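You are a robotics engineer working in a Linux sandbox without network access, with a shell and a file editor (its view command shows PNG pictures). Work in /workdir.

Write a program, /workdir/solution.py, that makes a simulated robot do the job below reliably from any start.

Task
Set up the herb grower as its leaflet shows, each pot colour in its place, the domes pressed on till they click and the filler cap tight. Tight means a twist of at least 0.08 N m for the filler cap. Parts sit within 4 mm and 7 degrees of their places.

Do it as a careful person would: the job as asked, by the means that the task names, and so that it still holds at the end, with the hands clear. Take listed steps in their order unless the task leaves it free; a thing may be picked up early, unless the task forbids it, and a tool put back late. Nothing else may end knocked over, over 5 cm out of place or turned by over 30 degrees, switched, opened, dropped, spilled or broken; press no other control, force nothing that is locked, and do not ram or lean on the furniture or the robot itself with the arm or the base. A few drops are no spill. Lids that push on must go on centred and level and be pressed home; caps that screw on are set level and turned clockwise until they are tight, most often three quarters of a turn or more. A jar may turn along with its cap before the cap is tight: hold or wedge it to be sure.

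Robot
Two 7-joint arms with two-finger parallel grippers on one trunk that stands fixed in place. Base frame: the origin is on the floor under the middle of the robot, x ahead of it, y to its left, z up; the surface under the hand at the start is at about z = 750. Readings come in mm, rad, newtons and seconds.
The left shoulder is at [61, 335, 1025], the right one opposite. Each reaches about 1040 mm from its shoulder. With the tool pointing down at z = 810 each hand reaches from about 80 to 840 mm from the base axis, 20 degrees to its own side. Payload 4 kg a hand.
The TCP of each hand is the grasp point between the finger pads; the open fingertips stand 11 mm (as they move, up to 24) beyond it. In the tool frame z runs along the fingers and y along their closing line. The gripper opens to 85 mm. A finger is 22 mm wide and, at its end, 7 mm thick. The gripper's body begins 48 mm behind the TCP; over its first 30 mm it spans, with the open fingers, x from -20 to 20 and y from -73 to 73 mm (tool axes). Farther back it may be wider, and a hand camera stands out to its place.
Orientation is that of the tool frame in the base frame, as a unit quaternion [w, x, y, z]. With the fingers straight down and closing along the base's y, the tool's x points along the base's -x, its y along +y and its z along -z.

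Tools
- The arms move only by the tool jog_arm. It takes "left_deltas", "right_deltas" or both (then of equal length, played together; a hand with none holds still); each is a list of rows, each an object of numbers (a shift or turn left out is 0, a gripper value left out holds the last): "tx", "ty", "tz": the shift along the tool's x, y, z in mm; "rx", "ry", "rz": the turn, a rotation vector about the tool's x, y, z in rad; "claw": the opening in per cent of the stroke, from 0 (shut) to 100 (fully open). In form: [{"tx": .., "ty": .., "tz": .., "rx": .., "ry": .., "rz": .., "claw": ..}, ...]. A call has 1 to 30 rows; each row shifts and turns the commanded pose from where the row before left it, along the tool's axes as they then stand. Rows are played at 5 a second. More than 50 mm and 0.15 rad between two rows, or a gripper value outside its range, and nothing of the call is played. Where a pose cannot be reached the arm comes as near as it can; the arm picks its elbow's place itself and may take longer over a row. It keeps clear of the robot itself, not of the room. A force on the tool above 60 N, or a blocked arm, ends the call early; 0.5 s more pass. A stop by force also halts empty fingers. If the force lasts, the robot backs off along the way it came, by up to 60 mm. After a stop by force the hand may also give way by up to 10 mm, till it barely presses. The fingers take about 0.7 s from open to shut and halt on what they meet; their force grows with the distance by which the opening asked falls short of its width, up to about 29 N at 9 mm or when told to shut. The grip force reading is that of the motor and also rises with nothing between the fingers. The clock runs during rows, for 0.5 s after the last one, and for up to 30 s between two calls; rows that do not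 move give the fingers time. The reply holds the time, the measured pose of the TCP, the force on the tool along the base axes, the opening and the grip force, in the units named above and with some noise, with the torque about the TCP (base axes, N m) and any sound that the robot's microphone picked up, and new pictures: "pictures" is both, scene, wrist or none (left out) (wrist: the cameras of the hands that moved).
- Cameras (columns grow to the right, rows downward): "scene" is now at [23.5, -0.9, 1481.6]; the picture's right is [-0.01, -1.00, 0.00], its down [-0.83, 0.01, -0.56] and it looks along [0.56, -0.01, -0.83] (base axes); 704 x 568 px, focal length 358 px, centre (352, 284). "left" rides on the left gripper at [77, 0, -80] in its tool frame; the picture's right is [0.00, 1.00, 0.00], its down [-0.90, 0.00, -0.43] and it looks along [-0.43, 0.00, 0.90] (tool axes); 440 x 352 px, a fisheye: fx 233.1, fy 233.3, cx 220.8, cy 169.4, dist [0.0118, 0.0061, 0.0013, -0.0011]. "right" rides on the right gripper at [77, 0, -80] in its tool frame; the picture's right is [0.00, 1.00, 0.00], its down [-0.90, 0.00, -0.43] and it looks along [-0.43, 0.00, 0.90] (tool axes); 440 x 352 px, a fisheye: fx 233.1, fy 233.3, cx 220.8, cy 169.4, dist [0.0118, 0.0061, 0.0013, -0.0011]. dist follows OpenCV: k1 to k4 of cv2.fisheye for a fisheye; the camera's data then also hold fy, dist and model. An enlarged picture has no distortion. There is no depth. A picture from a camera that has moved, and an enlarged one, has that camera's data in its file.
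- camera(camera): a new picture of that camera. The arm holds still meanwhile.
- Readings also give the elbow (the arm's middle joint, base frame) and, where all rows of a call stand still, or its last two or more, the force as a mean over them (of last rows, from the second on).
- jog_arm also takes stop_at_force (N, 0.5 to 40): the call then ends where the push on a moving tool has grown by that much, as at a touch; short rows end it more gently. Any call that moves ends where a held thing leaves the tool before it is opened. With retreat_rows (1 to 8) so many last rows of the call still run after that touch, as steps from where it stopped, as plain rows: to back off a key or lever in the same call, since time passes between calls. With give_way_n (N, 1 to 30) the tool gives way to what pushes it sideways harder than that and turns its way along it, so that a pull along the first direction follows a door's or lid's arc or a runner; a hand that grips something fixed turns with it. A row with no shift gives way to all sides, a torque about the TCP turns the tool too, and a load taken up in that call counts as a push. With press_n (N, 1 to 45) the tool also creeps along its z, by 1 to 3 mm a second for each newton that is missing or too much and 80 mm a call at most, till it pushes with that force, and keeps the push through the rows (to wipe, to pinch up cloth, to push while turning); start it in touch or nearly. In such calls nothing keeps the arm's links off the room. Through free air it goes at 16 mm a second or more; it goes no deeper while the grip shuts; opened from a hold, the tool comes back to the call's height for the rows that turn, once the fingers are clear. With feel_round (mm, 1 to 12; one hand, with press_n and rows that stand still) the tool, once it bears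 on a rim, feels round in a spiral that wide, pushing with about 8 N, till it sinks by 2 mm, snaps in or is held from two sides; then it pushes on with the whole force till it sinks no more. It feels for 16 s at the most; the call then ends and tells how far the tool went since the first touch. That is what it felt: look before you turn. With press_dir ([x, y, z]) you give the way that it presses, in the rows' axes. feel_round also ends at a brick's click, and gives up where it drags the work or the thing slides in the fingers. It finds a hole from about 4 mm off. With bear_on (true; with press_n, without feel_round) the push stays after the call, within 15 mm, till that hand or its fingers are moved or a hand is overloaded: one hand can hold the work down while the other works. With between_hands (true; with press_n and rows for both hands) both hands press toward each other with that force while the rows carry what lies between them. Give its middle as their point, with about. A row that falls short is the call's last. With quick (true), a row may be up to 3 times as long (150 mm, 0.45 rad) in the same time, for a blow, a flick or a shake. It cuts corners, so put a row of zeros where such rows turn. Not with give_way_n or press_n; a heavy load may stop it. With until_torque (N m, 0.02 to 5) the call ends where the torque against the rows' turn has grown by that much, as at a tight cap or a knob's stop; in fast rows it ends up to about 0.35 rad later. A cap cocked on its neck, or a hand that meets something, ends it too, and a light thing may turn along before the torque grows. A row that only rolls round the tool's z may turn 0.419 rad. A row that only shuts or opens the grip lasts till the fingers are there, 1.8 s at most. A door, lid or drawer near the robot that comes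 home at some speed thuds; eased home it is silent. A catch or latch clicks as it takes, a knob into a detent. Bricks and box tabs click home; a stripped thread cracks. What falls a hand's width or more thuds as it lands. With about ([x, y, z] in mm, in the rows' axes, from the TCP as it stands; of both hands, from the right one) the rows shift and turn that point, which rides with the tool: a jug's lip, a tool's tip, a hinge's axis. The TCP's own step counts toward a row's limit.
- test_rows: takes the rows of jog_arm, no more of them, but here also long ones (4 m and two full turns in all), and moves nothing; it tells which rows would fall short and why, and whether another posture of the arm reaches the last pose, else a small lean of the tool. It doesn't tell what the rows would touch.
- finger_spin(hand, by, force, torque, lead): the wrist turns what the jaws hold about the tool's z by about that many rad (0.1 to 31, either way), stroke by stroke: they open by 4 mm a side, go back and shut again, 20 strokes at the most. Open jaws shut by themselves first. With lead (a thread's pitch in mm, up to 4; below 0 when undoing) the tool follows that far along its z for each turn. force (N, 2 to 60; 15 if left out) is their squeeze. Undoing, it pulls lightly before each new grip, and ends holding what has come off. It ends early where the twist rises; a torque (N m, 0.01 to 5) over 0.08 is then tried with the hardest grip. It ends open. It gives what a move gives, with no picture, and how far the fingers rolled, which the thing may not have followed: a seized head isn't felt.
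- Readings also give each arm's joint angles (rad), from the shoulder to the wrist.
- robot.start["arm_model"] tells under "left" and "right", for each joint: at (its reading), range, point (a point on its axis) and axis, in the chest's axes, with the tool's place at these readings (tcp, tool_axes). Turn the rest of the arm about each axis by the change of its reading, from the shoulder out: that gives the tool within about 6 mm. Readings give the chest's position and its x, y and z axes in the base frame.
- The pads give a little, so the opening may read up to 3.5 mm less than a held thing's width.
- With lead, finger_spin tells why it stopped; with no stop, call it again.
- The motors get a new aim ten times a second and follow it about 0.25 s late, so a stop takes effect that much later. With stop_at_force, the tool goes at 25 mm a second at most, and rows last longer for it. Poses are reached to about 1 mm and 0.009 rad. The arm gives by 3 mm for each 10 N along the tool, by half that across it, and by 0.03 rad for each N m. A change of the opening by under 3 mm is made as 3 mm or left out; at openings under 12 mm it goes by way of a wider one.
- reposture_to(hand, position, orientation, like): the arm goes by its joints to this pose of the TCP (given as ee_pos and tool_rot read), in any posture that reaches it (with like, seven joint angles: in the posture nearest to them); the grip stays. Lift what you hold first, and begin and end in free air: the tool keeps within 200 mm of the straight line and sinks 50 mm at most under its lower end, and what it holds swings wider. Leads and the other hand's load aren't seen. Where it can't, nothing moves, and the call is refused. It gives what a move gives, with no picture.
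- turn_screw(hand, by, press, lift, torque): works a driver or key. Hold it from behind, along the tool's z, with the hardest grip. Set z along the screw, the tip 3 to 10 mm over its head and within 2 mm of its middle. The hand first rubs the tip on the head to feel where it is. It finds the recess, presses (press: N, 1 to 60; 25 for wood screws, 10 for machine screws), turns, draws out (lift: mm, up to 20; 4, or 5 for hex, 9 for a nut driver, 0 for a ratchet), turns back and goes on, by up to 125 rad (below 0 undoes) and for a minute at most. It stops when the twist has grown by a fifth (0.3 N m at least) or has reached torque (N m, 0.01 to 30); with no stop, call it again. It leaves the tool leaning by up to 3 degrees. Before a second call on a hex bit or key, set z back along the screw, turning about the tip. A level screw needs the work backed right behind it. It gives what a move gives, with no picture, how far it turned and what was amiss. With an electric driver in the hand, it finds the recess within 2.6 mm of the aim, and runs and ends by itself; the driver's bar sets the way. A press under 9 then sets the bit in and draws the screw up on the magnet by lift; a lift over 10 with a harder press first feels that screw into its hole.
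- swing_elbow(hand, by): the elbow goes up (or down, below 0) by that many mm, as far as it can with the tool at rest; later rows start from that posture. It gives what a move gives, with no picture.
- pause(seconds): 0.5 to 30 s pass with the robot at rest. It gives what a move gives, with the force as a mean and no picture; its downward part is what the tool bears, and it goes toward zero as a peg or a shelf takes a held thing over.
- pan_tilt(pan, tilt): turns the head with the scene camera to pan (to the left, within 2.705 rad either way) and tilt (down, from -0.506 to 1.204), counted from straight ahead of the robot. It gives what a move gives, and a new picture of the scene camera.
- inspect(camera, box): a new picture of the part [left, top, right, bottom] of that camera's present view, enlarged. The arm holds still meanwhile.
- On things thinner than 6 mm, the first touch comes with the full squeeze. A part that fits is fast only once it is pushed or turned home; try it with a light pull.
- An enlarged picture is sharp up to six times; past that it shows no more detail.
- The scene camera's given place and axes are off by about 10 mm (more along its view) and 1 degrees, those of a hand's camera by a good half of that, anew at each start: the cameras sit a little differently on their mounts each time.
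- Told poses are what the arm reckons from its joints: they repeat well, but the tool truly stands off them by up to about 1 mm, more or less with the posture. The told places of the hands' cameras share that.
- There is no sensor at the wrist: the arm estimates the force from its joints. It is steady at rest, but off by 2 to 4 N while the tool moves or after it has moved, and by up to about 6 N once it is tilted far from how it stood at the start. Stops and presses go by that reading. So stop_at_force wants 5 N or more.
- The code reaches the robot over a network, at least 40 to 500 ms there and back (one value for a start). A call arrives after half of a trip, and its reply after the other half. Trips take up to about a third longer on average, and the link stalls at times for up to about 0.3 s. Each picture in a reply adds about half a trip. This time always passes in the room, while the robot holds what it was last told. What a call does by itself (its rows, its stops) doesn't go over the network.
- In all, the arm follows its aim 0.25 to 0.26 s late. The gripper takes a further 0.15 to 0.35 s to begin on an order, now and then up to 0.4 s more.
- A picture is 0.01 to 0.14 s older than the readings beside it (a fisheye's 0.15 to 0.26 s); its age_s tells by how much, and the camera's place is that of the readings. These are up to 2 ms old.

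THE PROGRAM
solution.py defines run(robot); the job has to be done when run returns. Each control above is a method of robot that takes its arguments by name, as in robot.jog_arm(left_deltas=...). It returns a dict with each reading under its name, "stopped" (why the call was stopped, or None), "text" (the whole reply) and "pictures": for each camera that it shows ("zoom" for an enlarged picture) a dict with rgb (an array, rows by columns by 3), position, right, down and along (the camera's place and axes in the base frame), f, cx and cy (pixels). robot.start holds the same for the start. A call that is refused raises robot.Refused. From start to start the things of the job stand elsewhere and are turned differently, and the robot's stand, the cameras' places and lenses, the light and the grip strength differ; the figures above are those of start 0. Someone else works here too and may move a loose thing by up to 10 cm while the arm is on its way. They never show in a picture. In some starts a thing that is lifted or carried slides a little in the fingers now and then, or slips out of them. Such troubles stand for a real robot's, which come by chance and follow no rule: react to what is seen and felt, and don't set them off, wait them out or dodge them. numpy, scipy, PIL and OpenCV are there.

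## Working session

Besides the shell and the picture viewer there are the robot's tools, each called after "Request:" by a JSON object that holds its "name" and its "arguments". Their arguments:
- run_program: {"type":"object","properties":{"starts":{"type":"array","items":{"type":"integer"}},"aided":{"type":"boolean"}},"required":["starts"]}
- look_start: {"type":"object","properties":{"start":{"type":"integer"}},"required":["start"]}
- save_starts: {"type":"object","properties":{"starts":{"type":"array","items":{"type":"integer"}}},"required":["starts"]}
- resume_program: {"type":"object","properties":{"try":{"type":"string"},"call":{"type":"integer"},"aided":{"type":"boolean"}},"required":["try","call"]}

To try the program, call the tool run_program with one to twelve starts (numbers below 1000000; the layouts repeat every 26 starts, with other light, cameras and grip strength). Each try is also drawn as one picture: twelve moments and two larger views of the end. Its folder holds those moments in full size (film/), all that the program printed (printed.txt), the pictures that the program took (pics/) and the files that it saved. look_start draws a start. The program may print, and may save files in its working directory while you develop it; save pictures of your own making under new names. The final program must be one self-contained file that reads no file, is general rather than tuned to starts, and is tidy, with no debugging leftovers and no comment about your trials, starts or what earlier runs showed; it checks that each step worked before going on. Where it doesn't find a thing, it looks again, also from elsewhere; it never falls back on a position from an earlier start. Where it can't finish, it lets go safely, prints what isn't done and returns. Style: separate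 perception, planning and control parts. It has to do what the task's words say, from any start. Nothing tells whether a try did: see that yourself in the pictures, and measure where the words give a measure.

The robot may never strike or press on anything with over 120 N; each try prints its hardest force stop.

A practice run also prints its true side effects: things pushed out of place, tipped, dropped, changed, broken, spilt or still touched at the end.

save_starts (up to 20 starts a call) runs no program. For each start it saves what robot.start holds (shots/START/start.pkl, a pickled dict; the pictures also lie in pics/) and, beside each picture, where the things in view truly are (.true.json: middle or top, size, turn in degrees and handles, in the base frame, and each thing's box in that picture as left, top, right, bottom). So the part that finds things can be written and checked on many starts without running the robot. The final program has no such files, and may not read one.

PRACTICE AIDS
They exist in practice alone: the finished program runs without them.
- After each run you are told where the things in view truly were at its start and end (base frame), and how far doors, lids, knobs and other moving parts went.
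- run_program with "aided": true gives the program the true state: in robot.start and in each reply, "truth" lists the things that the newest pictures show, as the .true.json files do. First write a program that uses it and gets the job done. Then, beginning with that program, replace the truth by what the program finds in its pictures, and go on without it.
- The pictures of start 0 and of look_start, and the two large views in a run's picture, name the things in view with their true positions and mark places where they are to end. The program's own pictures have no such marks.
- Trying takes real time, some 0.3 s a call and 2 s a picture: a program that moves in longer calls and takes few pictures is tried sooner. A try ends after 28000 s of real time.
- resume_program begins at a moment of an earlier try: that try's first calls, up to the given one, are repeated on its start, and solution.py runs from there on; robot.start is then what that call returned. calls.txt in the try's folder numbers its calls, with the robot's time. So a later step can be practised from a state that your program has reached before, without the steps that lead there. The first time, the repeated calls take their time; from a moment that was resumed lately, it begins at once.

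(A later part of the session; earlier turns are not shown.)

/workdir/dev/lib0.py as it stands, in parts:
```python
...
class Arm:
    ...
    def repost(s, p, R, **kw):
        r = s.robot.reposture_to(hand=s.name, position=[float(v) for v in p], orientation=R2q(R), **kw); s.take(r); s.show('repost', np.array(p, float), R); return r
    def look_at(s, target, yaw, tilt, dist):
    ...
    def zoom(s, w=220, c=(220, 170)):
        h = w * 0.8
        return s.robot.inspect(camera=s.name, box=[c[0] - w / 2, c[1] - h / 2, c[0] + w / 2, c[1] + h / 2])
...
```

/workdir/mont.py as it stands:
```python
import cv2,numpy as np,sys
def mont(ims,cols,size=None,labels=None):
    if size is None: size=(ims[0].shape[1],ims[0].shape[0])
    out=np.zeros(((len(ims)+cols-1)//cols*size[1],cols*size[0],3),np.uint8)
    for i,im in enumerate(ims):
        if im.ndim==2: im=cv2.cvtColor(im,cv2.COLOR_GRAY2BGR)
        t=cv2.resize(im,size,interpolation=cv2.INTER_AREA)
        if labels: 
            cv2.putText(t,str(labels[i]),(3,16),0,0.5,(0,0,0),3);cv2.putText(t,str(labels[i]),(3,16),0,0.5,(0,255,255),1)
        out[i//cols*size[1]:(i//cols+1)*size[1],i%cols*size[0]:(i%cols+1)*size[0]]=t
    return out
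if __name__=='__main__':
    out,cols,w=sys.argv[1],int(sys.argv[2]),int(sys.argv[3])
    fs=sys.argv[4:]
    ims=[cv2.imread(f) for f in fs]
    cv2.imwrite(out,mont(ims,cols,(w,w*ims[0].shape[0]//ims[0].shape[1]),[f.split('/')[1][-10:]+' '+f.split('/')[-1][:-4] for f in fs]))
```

```bash
cd /workdir; d=$(ls -d runs/* | tail -1); echo $d; cut -c1-900 $d/log.txt; ls $d/pics/*.png | wc -l;  python3 mont.py tmp/m.png 5 380 $(ls $d/pics/*zoom.png | head -13);  python3 mont.py tmp/m2.png 4 440 $(ls $d/pics/*zoom.png | tail -9) $(ls $d/pics/*zoom.png | tail -11 | head -2)
```

```text
runs/007_start0
ik [-0.82  0.14 -0.3   1.63 -0.05  1.24  0.54] 1.7043574729658715e-15
6.4 left repost [ 419.7  519.8 1080.3] err [-0.3 -0.2  0.3] rot [ 0.25  0.13 -0.21] F [ 0.5 -1.8 -1.6] gap 85.2 q [-0.74  0.13 -0.22  1.63 -0.06  1.24  0.55]
ik [-0.82  0.14 -0.3   1.63 -0.05  1.24  0.54] 8.771160730574433e-16
12.9 right repost [ 419.9 -520.2 1080.2] err [-0.1 -0.2  0.2] rot [-0.25 -0.1   0.21] F [ 1.2  1.8 -1.2] gap 85.2 q [-0.81  0.13 -0.3   1.63 -0.05  1.23  0.54]
{'stopped': None, 'text': 'right hand would fall short: row 2, 3 (row 2: joint 4 at its end (1 is at the shoulder); short by 165.0 mm and 0.0 rad; no clear posture reaches the last pose from here)', 'right hand would fall short': 'row 2, 3 (row 2: joint 4 at its end (1 is at the shoulder); short by 165.0 mm and 0.0 rad; no clear posture reaches the last pose from here)', 'pictures': {}}
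{'stopped': None, 'text': 'every row is in reach', 'every row is in reach': '', 'pictures': {}}
17.1 right move [ 558.4  -35.6 1016.6] err [2.  1.4 1.6] rot [ 0.3   0.04 -0.29] F [ 0.9 -1.3  0.6] gap 85.2 q [ 0.35  0.48 -0.5   1.48  0.64  0.99 -1.07]
21.5 right move [ 599.5   -7.4 1014.8] err [-1.3 -0.2 -0.5] rot [-0.12  0.15  0.28] F [ 0.6 -0.2  0.8] gap 85.2 q [ 0.25  0.88 -0.81  0.78  0.56  1.57  0.44]
27.3 right move [ 565.6    7.  1011.5] err [0.4 1.  0.1] rot [-0.21  0.09 -0.35] F [ 5.1 -1.7  1. ] gap 85.2 q [ 0.78  0.89 -0.15  0.73  0.61  1.72 -1.91]
31.1 right move [ 569.5   -1.1 1012.7] err [-21.1  36.7  -5.3] rot [-10.56  14.96 141.08] F [ 0.5 -2.2 -0.4] gap 85.2 q [ 0.81  1.09  0.27  0.27  0.22  2.04 -2.12]
38.2 right move [483.7 -98.2 973.9] err [-1.  -0.4  0.5] rot [-0.19 -0.14 -0.2 ] F [ 4.1  0.1 -0.3] gap 85.2 q [ 1.47  0.45  1.32  2.5   0.82 -0.75 -0.86]
44.2 right move [ 420.7 -519.8 1080.2] err [0.7 0.2 0.2] rot [-0.01  0.02  0.11] F [ 2.3  0.9 -0.4] gap 85.2 q [ 1.51 -0.61  1.4   1.66  0.62  1.42 -0.13]
48.7 left move [ 559.6  -35.  1017.9] err [3.2 2.  2.9] rot [-0.3  -0.29  0.29] F [-0.3 -1.8 -2. ] gap 85.2 q [ 0.5   0.59 -0.5   1.3   0.69  1.1  -1.15]
53.9 left move [ 600.3  -66.7 1014.3] err [-0.5  0.1 -1. ] rot [-0.01 -0.04 -0.27] F [-0.6 -1.4 -1.9] gap 85.2 q [ 0.46  1.   -0.78  0.47  0.61  1.7   0.43]
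61.7 left move [ 564.8  -79.  1010.6] err [-0.4  1.  -0.8] rot [-0.35  0.12 -0.2 ] F [ 0.  -1.5 -0.2] gap 85.2 q [ 0.92  1.19  0.61  0.04 -0.05  2.05 -1.71]
64.4 left move [ 564.6  -78.9 1010.9] err [-26.  -42.7  -7.1] rot [  12.75   17.86 -168.96] F [ 0.  -1.5 -0.2] gap 85.2 q [ 0.92  1.19  0.61  0.04 -0.05  2.05 -1.71]
70.2 left move [483.9  23.9 973. ] err [-0.8  0.1 -0.4] rot [ 0.11 -0.28  0.04] F [-1.6 -2.7 -2.4] gap 85.2 q [ 1.61  0.51  1.21  2.38  0.63 -0.56 -0.91]
75.8 left move [ 499.1  299.4 1000.4] err [-0.9 -0.6  0.4] rot [-0.11  0.19 -0.02] F [-0.4 -1.7 -1.8] gap 85.2 q [-0.38  0.18 -0.55  1.91  0.2   0.74 -0.26]
0.3 [ 0.12 -0.4   0.26]
0.3 [0.97 0.1  0.24]
0.3 [ 0.03 -0.1  -0.09]
-0.3 [-0.03  0.1   0.09]
-0.3 [0. 0. 0.]
0.6 [0. 0. 0.]
-0.6 [0. 0. 0.]
1 [0. 0. 0.]
-1 [0. 0. 0.]
0.3 [0. 0. 0.]
0.3 [-0.81  1.   -0.4 ]
-0.3 [-0.03 -0.1   0.09]
-0.3 [-0.25 -1.1  -0.19]
1 [0.44 1.5  0.26]
-1 [ 0.42 -1.   -0.27]
95.7 left move [384.4 271.6 934.6] err [-0.4 -0.3 -0.4] rot [ 0.17 -0.16  0.13] F [-1.7 -1.6 -1.4] gap 85.2 q [-1.35  0.1  -1.36  2.38 -0.33  0.38  0.81]
101.2 left move [199.8 256.7 999.3] err [-0.2  1.7 -0.7] rot [-0.09 -0.28 -0.13] F [-0.1 -1.3 -3.1] gap 85.2 q [-2.11  0.56 -3.07  2.43  0.37  1.09 -1.11]
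104.8 left move [548.3 401.1 912.9] err [ 0.2 -1.9 -2.1] rot [-0.4   0.04 -0.32] F [ 1.1 -2.1 -1.9] gap 85.2 q [-0.83  0.51 -0.87  1.99  0.78  0.46 -0.52]
108.8 left move [ 520.5  330.2 1050.4] err [0.5 0.2 0.4] rot [ 0.28 -0.14  0.33] F [-0.9 -0.7 -1.9] gap 85.2 q [-1.3   1.05 -1.78  1.77  0.6   0.97  0.62]
111.0 left move [513.1 429.7 883.4] err [-0.5 -1.1 -0.7] rot [-0.45  0.16  0.29] F [-2.3  1.   0.6] gap 85.2 q [-1.06  1.78 -1.76  1.    0.53  1.83  1.6 ]
114.9 left move [ 520.2  330.7 1049.6] err [ 0.2  0.7 -0.4] rot [ 0.09  0.29 -0.04] F [-1.8 -0.5  0.3] gap 85.2 q [-1.3   1.06 -1.78  1.76  0.6   0.99  0.62]
117.1 left move [ 520.3  150.  1051.7] err [0.3 0.  1.7] rot [-0.11 -0.23 -0.11] F [-2.9  0.4  1.1] gap 85.2 q [-0.9   1.8  -1.9   1.72  0.5   0.87  1.11]
119.8 right move [ 519.7 -330.4 1099.7] err [-0.3 -0.4 -0.3] rot [-0.12 -0.03 -0.3 ] F [ 4.  -0.7 -0.9] gap 85.2 q [ 1.23 -0.29  0.97  2.11  0.8   0.52 -0.76]
121.8 right move [ 465.2 -249.8 1078.2] err [ 65.2 -99.8  28.2] rot [-12.92  22.54 -31.35] F [ 4.5 -3.6 -1.6] gap 85.2 q [ 1.06 -0.34  1.13  2.53  1.09 -0.39 -0.62]
127.3 right move [ 420.4 -519.5 1080.3] err [0.4 0.5 0.3] rot [ 0.08 -0.1   0.35] F [-0.3  0.4  0. ] gap 85.2 q [ 1.53 -0.66  1.35  1.66  0.68  1.46 -0.18]
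131.2 left move [ 520.4   49.1 1049.9] err [ 0.4 -0.9 -0.1] rot [ 0.   -0.11  0.  ] F [ 0.1  0.2 -0.6] gap 85.2 q [ 0.21  0.66 -0.73  1.05  0.43  1.56 -0.83]
134.4 left move [ 519.5   50.  1149.2] err [-0.5  0.  -0.8] rot [-0.24  0.08  0.16] F [ 0.2 -1.5 -1.7] gap 38.4 q [ 0.23  0.74 -1.06  0.68  0.68  1.94  0.71]
138.9 left move [ 420.6  520.5 1082. ] err [0.6 0.5 2. ] rot [ 0.13  0.24 -0.22] F [-0.2 -0.8 -2.9] gap 38.4 q [-1.3   0.22 -0.92  1.6   0.11  1.25  0.38]
143.7 right move [ 652.8 -299.5  939.7] err [ 0.9 -0.5 -1.2] rot [-0.1   0.32 -0.06] F [ 4.3 -5.2 -1.9] gap 85.2 q [ 2.44 -0.96  2.02  2.32  2.66  1.16 -2.18]
146.6 right move [ 652.  -300.5  999.1] err [-1.  -0.2 -0.5] rot [-0.04  0.16 -0.16] F [ 5.8 -2.6 -2.4] gap 85.2 q [ 2.36 -0.78  1.91  2.27  2.48  0.99 -2.13]
149.0 right move [ 682.6 -371.3  871.5] err [1.8 0.7 0.5] rot [ 0.06 -0.18  0.25] F [2.1 0.2 2.4] gap 85.2 q [ 2.41 -0.94  2.04  1.66  1.27  0.81 -0.82]
151.8 right move [ 681.1 -371.6  931.8] err [-0.9  0.3 -0.3] rot [-0.03 -0.    0.11] F [ 3.9 -2.7 -0.7] gap 85.2 q [ 2.37 -0.88  1.94  1.6   1.15  0.92 -0.72]
156.4 right move [ 565.1 -371.6  912.4] err [ 0.8  0.4 -0.6] rot [ 0.11  0.1  -0.2 ] F [ 5.6 -2.5 -1.3] gap 85.2 q [ 2.8  -0.56  3.06  2.53  0.24 -0.99  0.04]
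159.9 right move [ 565.7 -371.5  972.3] err [-0.5  0.3 -0.1] rot [0. 0. 0.] F [ 2.9 -3.6 -1.4] gap 85.2 q [ 2.59 -0.34  2.8   2.48  0.2  -0.69  0.05]
162.6 right move [ 558.  -415.1  912.6] err [ 0.  -0.1  0.6] rot [ 0.09 -0.07  0.14] F [1.9 1.5 1. ] gap 85.2 q [ 2.45 -0.42  2.62  2.    0.29  0.36  0.  ]
165.6 right move [ 557.6 -414.3  972.8] err [-0.3  0.8  0.4] rot [-0.11 -0.11 -0.02] F [ 2.8 -2.  -1.8] gap 85.2 q [ 2.34 -0.32  2.48  1.91  0.21  0.55  0.06]
168.2 right move [ 496.9 -386.4  934.6] err [ 46.8 -23.1  29.8] rot [ 3.13 17.24  8.56] F [ 5.5 -2.3 -2.5] gap 85.2 q [ 2.89 -0.23  3.01  2.53 -0.2  -0.45  0.18]
171.8 right move [ 497.6 -386.5  994.1] err [-0.2  0.1 -0.4] rot [0. 0. 0.] F [ 3.6 -3.   0.4] gap 85.2 q [ 2.91 -0.03  3.05  2.42 -0.41 -0.15  0.4 ]
178.0 right move [ 579.2 -463.8  902.2] err [-0.3 -0.2  0.7] rot [-0.23  0.1  -0.25] F [ 1.1 -1.7 -0.1] gap 85.2 q [ 1.8  -1.5   1.77  1.35  0.2   1.18  1.63]
181.6 right move [ 579.1 -463.5  961.7] err [-0.1  0.3 -0.5] rot [0. 0. 0.] F [ 1.9 -0.1 -1.1] gap 85.2 q [ 1.8  -1.42  1.71  1.35  0.16  1.22  1.55]
186.5 right move [ 625.7 -291.8  921.2] err [-0.4  0.2  0.2] rot [ 0.15 -0.07  0.39] F [ 3.  -1.   0.3] gap 85.2 q [ 2.52 -0.7   2.1   1.8   1.08  0.75 -0.93]
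189.3 right move [ 624.8 -291.9  981.1] err [-0.8  0.1 -0.2] rot [0. 0. 0.] F [ 1.4 -1.   0.9] gap 85.2 q [ 2.46 -0.64  1.97  1.71  0.95  0.89 -0.8 ]
191.9 right move [ 448.4 -319.6  980.4] err [1.7 0.4 0.4] rot [-0.05 -0.07  0.22] F [ 2.  -1.5 -0.3] gap 85.2 q [ 1.7  -0.33  1.4   2.22  0.74  0.66 -0.75]
194.8 right move [ 447.9 -319.8 1040.7] err [-0.1 -0.1  0.6] rot [0.11 0.   0.02] F [ 2.1 -1.6  0.9] gap 85.2 q [ 1.56 -0.4   1.14  2.08  0.67  0.91 -0.71]
196.3 right move [ 391.3 -374.3  975.5] err [ 95.   93.5 110.5] rot [ -6.47  24.43 -18.22] F [ 4.1 -1.1  1.3] gap 85.2 q [ 1.18 -0.71  1.06  2.53  1.16  0.5  -0.76]
199.1 right move [ 391.8 -374.3 1035. ] err [ 0.3  0.  -0.4] rot [-0.11 -0.01 -0.04] F [ 3.3 -1.2 -1.2] gap 85.2 q [ 1.15 -0.79  0.83  2.38  0.9   0.75 -0.6 ]
28
```

View /workdir/tmp/m.png

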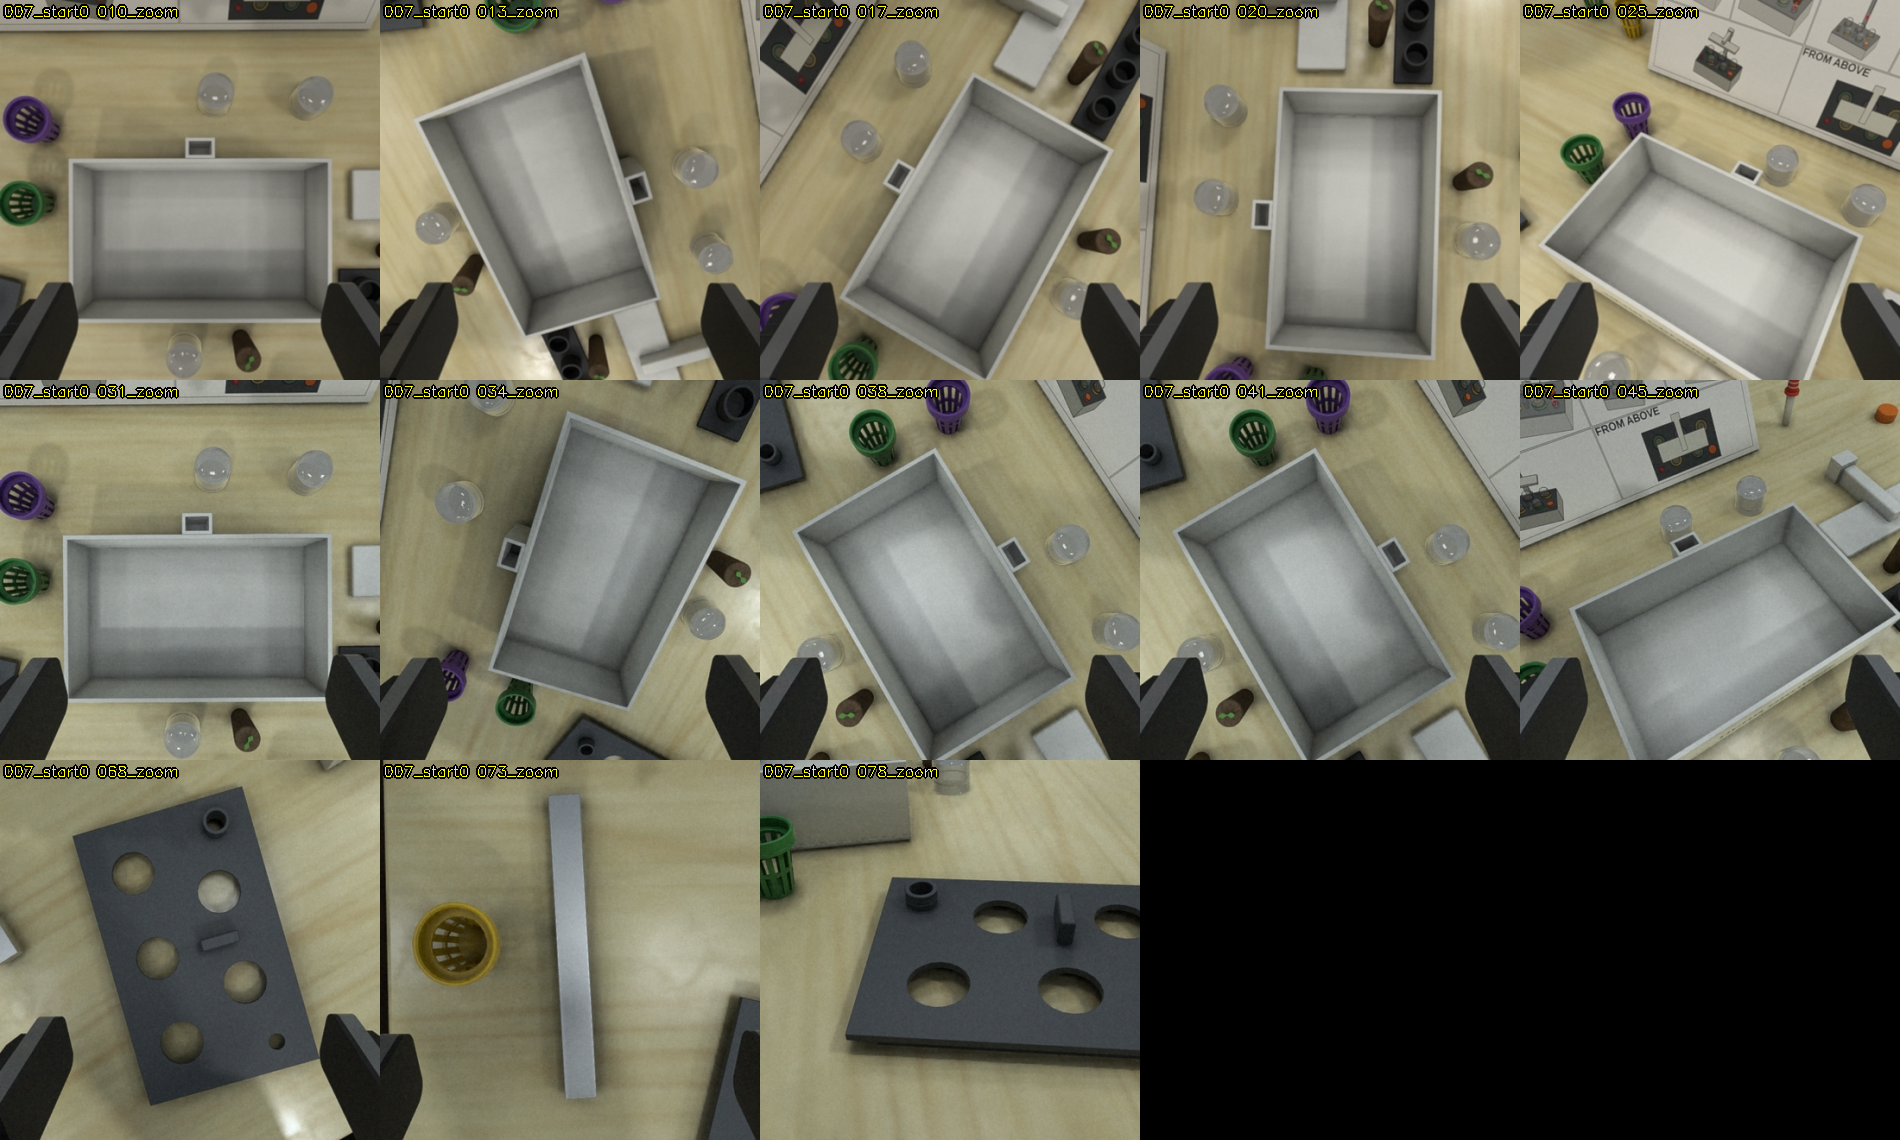

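View /workdir/tmp/m2.png

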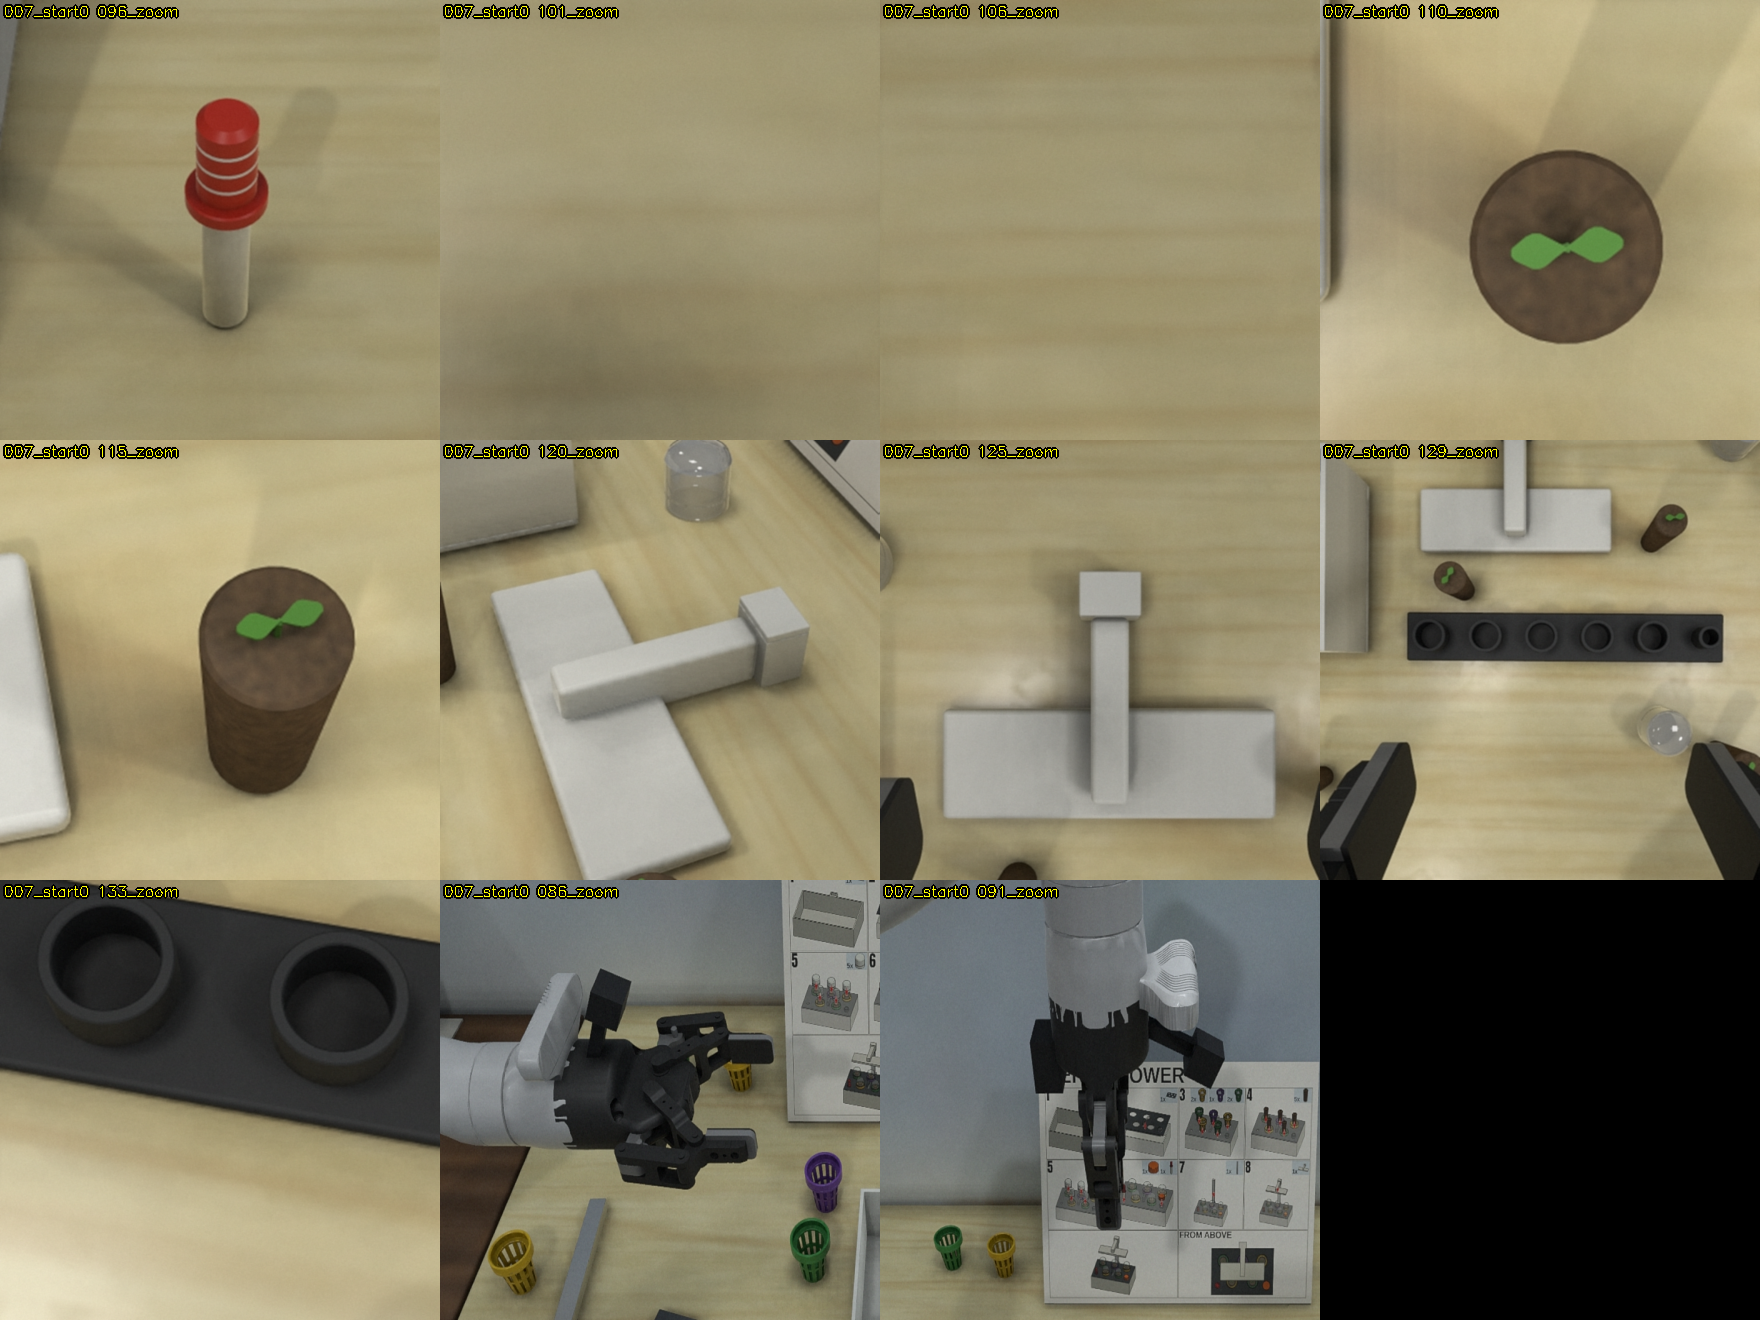

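```bash
cd /workdir; cat > dev/p0_geometry.py <<'E'
"""Sets up the herb grower as its leaflet shows.

The parts of this file, in order: geometry, the kit, perception, planning, control, the job.
Lengths are in mm and angles in rad; the base frame has x ahead, y to the left and z up.
"""
import cv2
import numpy as np
from scipy.spatial.transform import Rotation

# ======================================================================================
# Geometry
# ======================================================================================

X, Y, Z = np.eye(3)
DEG = np.pi / 180


def turn(vector):
    """The rotation matrix of a rotation vector."""
    return cv2.Rodrigues(np.asarray(vector, float))[0]


def turn_vector(matrix):
    return Rotation.from_matrix(matrix).as_rotvec()


def unit(vector):
    return vector / (np.linalg.norm(vector, axis=-1, keepdims=True) + 1e-12)


def length(vector):
    return float(np.linalg.norm(vector))


def wrap(angle):
    return (angle + np.pi) % (2 * np.pi) - np.pi


def bearing(vector):
    return float(np.arctan2(vector[1], vector[0]))


def angle_between(a, b):
    return float(np.arctan2(length(np.cross(a, b)), a @ b))


def turn_onto(a, b):
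    """The least rotation that takes direction a to direction b."""
    return turn(unit(np.cross(a, b)) * angle_between(a, b))


class Pose:
    """A rigid transform; `@` chains poses and calling it moves points."""

    def __init__(self, p=(0, 0, 0), R=np.eye(3)):
        self.p = np.array(p, float)
        self.R = np.array(R, float)

    def __matmul__(self, other):
        return Pose(self.R @ other.p + self.p, self.R @ other.R)

    def __call__(self, points):
        return np.asarray(points, float) @ self.R.T + self.p

    def inverse(self):
        return Pose(-self.R.T @ self.p, self.R.T)

    def shifted(self, by):
        return Pose(self.p + by, self.R)

    def moved(self, twist, pivot):
        """Shifted by twist[:3] and turned by twist[3:] about the point `pivot`."""
        R = turn(twist[3:])
        return Pose(R @ (self.p - pivot) + pivot + twist[:3], R @ self.R)


def flat_pose(x, y, z, yaw=0.0):
    return Pose((x, y, z), turn(Z * yaw))


def box(xs, ys, zs):
    """The corners of a box."""
    return np.array([(x, y, z) for x in xs for y in ys for z in zs], float)


def lathe(profile, at=(0, 0), sides=48):
    """The vertices of a round convex solid from its (radius, height) pairs."""
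    a = np.arange(sides) * 2 * np.pi / sides
    return np.vstack([np.c_[at[0] + r * np.cos(a), at[1] + r * np.sin(a), np.full(sides, float(z))]
                      for r, z in profile])
E
cat > dev/io.py <<'E'
E
rm dev/io.py
cat > meas.py <<'E'
import json,cv2,numpy as np,glob
exec(open('dev/p0_geometry.py').read())
from scipy.optimize import least_squares
from scipy.ndimage import map_coordinates, gaussian_filter
def load(f):
    d=json.load(open(f.replace('.png','.json'))); d={k:(np.array(v) if isinstance(v,list) else v) for k,v in d.items()}
    d['rgb']=cv2.imread(f)[...,::-1].copy(); d['file']=f; return d
def campose(d,fix=np.zeros(6)):
    A=np.array([d['right'],d['down'],d['along']]).T; u,_,v=np.linalg.svd(A)
    return Pose(d['position'],u@v)@Pose(fix[:3],turn(fix[3:]))
def proj(d,P,fix=np.zeros(6)):
    q=campose(d,fix).inverse()(P); return q[...,:2]/q[...,2:]*d['f']+[d['cx']-.5,d['cy']-.5]
def back(d,px,z,fix=np.zeros(6)):
    c=campose(d,fix); px=np.atleast_2d(px); r=np.c_[(px-[d['cx']-.5,d['cy']-.5])/d['f'],np.ones(len(px))]@c.R.T
    return c.p+r*((z-c.p[2])/r[:,2])[:,None]
def rect(hx,hy,z,n=40):
    t=np.linspace(-.93,.93,n); o=np.ones(n)
    P=np.r_[np.c_[t*hx,o*hy],np.c_[t*hx,-o*hy],np.c_[o*hx,t*hy],np.c_[-o*hx,t*hy]]
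    N=np.r_[np.c_[0*o,o],np.c_[0*o,-o],np.c_[o,0*o],np.c_[-o,0*o]]
    return np.c_[P,np.full(len(P),z)],np.c_[N,np.zeros(len(P))]
def ridge(d,P,N,fix,r):
    g=gaussian_filter(d['rgb'][...,2].astype(float),.7)
    a=proj(d,P,fix); T=np.cross(N,Z); t=unit(proj(d,P+T,fix)-a); n=np.c_[-t[:,1],t[:,0]]
    s=np.arange(-r-4,r+4.01,.25); q=a[:,None]+n[:,None]*s[None,:,None]
    v=map_coordinates(g,[q[...,1],q[...,0]],order=1,cval=0); k=12
    sc=np.minimum(v[:,k:-k]-v[:,:-2*k],v[:,k:-k]-v[:,2*k:]); i=sc.argmax(1); ok=sc.max(1)>6
    gr=np.gradient(v,axis=1); out=[]
    for j in range(len(P)):
        c=i[j]+k; out.append((s[c-k+gr[j,c-k:c].argmax()]+s[c+gr[j,c:c+k].argmin()])/2)
    return a+n*np.array(out)[:,None],n,ok
if __name__=='__main__':
    fs=sorted(glob.glob('runs/007_start0/pics/*zoom.png'))[:10]; D=[load(f) for f in fs]; cam=[0]*5+[1]*5
    print(back(D[0],np.array([[69,159],[331,159],[331,321],[69,321]])*440/380,820))
    # params: x,y,z,yaw,hx,hy, fixR, fixL
    x=np.r_[583,-38,820,0,73.5,118.5,np.zeros(12)]
    def model(x):
        P,N=rect(x[4],x[5],0); T=flat_pose(*x[:4]); return T(P),N@T.R.T
    sig=np.r_[[1e3]*6,[4]*3,[.01]*3,[4]*3,[.01]*3]
    for r in (25,15,8,4,3,3):
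        P,N=model(x); O=[ridge(d,P,N,x[6+6*c:12+6*c],r) for d,c in zip(D,cam)]
        def res(x,sp=False):
            P,N=model(x); R=[((proj(d,P,x[6+6*c:12+6*c])-o[0])*o[1]).sum(1)[o[2]] for d,c,o in zip(D,cam,O)]
            return R if sp else np.r_[np.concatenate(R),x[6:]/sig[6:]]
        x=least_squares(res,x,loss='cauchy',f_scale=r/4,x_scale=np.r_[1,1,1,.003,1,1,sig[6:]/4]).x
        print(np.round(x[:6],2),np.round(x[6:],4),[round(float(np.median(np.abs(a))),2) for a in res(x,True)])
    np.save('tmp/cal0.npy',x)
E
python3 meas.py
```

```text
[[ 635.452462     76.06679623  820.        ]
 [ 634.26518815 -162.49628673  820.        ]
 [ 486.5283685  -162.45157165  820.        ]
 [ 487.14697733   77.22915089  820.        ]]
[ 5.6455e+02 -4.0550e+01  8.1929e+02  1.0000e-02  7.1880e+01  1.1599e+02] [-1.68900e+00 -1.92020e+00  6.43110e+00  5.10000e-03 -2.30000e-03
 -6.60000e-03 -5.61700e-01  1.12500e-01  1.42014e+01 -4.80000e-03
 -7.40000e-03  5.90000e-03] [0.21, 0.25, 0.26, 0.18, 0.24, 0.31, 0.2, 0.17, 0.11, 0.18]
[564.21 -40.57 819.52   0.    71.75 116.14] [-4.78000e-01 -5.20600e-01  5.72470e+00  9.10000e-03 -5.60000e-03
 -4.50000e-03 -1.33200e+00  1.45060e+00  1.34838e+01 -1.10000e-03
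 -5.90000e-03  6.70000e-03] [0.35, 0.3, 0.19, 0.27, 0.38, 0.21, 0.26, 0.15, 0.14, 0.39]
[564.49 -40.56 819.43   0.    71.25 115.26] [-1.22780e+00 -6.29500e-01  8.08610e+00  8.80000e-03 -3.50000e-03
 -4.90000e-03 -7.09400e-01  1.34210e+00  1.57735e+01 -1.40000e-03
 -7.60000e-03  7.00000e-03] [0.32, 0.2, 0.21, 0.23, 0.34, 0.19, 0.26, 0.12, 0.1, 0.27]
[564.75 -40.54 819.43   0.    70.72 114.35] [-1.78620e+00 -8.32200e-01  1.04353e+01  8.20000e-03 -1.80000e-03
 -4.70000e-03 -3.84700e-01  1.34970e+00  1.80431e+01 -1.20000e-03
 -8.50000e-03  7.80000e-03] [0.31, 0.2, 0.21, 0.19, 0.32, 0.18, 0.26, 0.12, 0.09, 0.2]
[564.79 -40.54 819.39   0.    70.65 114.23] [-1.91110e+00 -8.78900e-01  1.07851e+01  8.10000e-03 -1.40000e-03
 -4.50000e-03 -3.33100e-01  1.31870e+00  1.83828e+01 -1.30000e-03
 -8.50000e-03  8.10000e-03] [0.27, 0.23, 0.25, 0.24, 0.25, 0.15, 0.28, 0.13, 0.11, 0.21]
[564.79 -40.54 819.4    0.    70.64 114.21] [-1.90850e+00 -8.96300e-01  1.08364e+01  8.00000e-03 -1.40000e-03
 -4.60000e-03 -3.16900e-01  1.28020e+00  1.84268e+01 -1.40000e-03
 -8.60000e-03  8.00000e-03] [0.25, 0.24, 0.25, 0.24, 0.25, 0.24, 0.26, 0.13, 0.12, 0.13]
```

```bash
cd /workdir; cat > meas2.py <<'E'
from meas import *
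np.set_printoptions(suppress=True,precision=4,linewidth=200)
fs=sorted(glob.glob('runs/007_start0/pics/*zoom.png'))[:10]; D=[load(f) for f in fs]; cam=[0]*5+[1]*5
x=np.r_[563,-40,820,0,73.5,118.5,np.zeros(12)]
def model(x):
    P,N=rect(x[4],118.5,0); T=flat_pose(*x[:4]); return T(P),N@T.R.T
sig=np.r_[[1e3]*6,[4]*3,[.01]*3,[4]*3,[.01]*3]
for r in (25,15,8,4,3,3):
    P,N=model(x); O=[ridge(d,P,N,x[6+6*c:12+6*c],r) for d,c in zip(D,cam)]
    def res(x,sp=False):
        P,N=model(x); R=[((proj(d,P,x[6+6*c:12+6*c])-o[0])*o[1]).sum(1)[o[2]] for d,c,o in zip(D,cam,O)]
        return R if sp else np.r_[np.concatenate(R),x[6:]/sig[6:]]
    x=least_squares(res,x,loss='cauchy',f_scale=r/4,x_scale=np.r_[1,1,1,.003,1,1,sig[6:]/4]).x
print(x[:6],x[6:],[round(float(np.median(np.abs(a))),2) for a in res(x,True)])
np.save('tmp/cal0.npy',x)
fR,fL=x[6:12],x[12:18]
# ortho pictures
def ortho(d,fix,T,hx,hy,k):
    u,v=np.meshgrid(np.arange(-hy,hy,1/k),np.arange(-hx,hx,1/k)); P=T(np.stack([-v,-u,0*u],-1)); q=proj(d,P,fix).astype(np.float32)
    im=cv2.remap(d['rgb'][...,::-1],q[...,0],q[...,1],cv2.INTER_CUBIC)
    return im
# deck fit
def edge(d,P,N,fix,r,sign):
    g=gaussian_filter(d['rgb'][...,1].astype(float),.7)
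    a=proj(d,P,fix); T=np.cross(N,Z); t=unit(proj(d,P+T,fix)-a); n=np.c_[-t[:,1],t[:,0]]; n*=np.sign((n*(proj(d,P+N,fix)-a)).sum(1))[:,None]
    s=np.arange(-r,r+.01,.1); q=a[:,None]+n[:,None]*s[None,:,None]
    v=map_coordinates(g,[q[...,1],q[...,0]],order=3,cval=0); gr=np.gradient(v,axis=1)*sign*10
    return a+n*s[gr.argmax(1)][:,None],n,gr.max(1)>4
def circ(c,r,z,n=40):
    a=np.arange(n)*2*np.pi/n; N=np.c_[np.cos(a),np.sin(a),0*a]; return np.r_[c,z]+r*N,N
DD=[load('runs/005_start0/pics/016_zoom.png'),load('runs/007_start0/pics/068_zoom.png'),load('runs/005_start0/pics/021_zoom.png')]
H=np.array([[32,72],[32,0],[32,-72],[-32,36],[-32,-36],[-42,92]],float)
y=np.r_[414,255,759,76*DEG,75,H.ravel(),19,6.5]
def dm(y):
    T=flat_pose(*y[:4]); Ps=[rect(y[4],120,0)]+[(lambda a:(a[0],-a[1]))(circ(y[5+2*i:7+2*i],y[17] if i<5 else y[18],-1)) for i in range(6)]
    return T(np.vstack([p[0] for p in Ps])),np.vstack([p[1] for p in Ps])@T.R.T
for r in (10,6,3,2,2):
    P,N=dm(y); O=[edge(d,P,N,fL,r,1) for d in DD[:2]]
    def res(y,sp=False):
        P,N=dm(y); R=[((proj(d,P,fL)-o[0])*o[1]).sum(1)[o[2]] for d,o in zip(DD,O)]
        return R if sp else np.concatenate(R)
    y=least_squares(res,y,loss='cauchy',f_scale=r/4,x_scale='jac').x
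print(y,[np.median(np.abs(a)) for a in res(y,True)])
def grid(im,hx,hy,k,st=10):
    im=im.copy()
    for v in range(-int(hx)//st*st,int(hx),st):
        r=int((v+hx)*k); cv2.line(im,(0,r),(8,r),(0,0,255),1); cv2.putText(im,str(-v),(10,r+4),0,.33,(0,0,255),1)
        for u in range(-int(hy)//st*st,int(hy),st): cv2.circle(im,(int((u+hy)*k),r),1,(0,0,255),-1)
    for u in range(-int(hy)//st*st,int(hy),st*2): cv2.putText(im,str(-u),(int((u+hy)*k)-8,12),0,.33,(0,0,255),1)
    return im
T=flat_pose(*y[:4])
a=grid(ortho(DD[0],fL,T.shifted([0,0,10]),85,130,3.5),85,130,3.5)
TT=flat_pose(*x[:4])
b=grid(ortho(load('runs/005_start0/pics/032_zoom.png'),fR,TT@Pose((83,0,0)),85/4,130/4,14),85/4,130/4,14,2)
c=grid(ortho(load('runs/007_start0/pics/125_zoom.png'),fR,flat_pose(642,-292,758),85,130,3.5),85,130,3.5)
e=grid(ortho(load('runs/007_start0/pics/129_zoom.png'),fR,flat_pose(480,-320,755),85*1.4,130*1.4,2.5),85*1.4,130*1.4,2.5)
s=lambda im:cv2.resize(im,(910,595))
cv2.imwrite('tmp/m.png',np.vstack([np.hstack([s(a),s(b)]),np.hstack([s(c),s(e)])]))
E
python3 meas2.py
```

```text
[   563.909     -40.6599    819.003       0.0034     73.2825 552529.943 ] [-1.4244 -0.7121  0.2976  0.0089 -0.003  -0.0048 -0.3654  0.995   8.2555 -0.0024 -0.0085  0.0078] [0.25, 0.25, 0.25, 0.26, 0.26, 0.37, 0.36, 0.13, 0.12, 0.14]
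[413.3356 253.9739 763.0557   1.3256  74.9928  34.8586  73.6848  35.194    0.2129  35.229  -73.6353 -30.2282  39.8237 -30.5261 -38.4055  -9.3106  52.2369  16.3146  49.6391] [np.float64(0.39542477183865443), np.float64(0.4020249461953893)]
```

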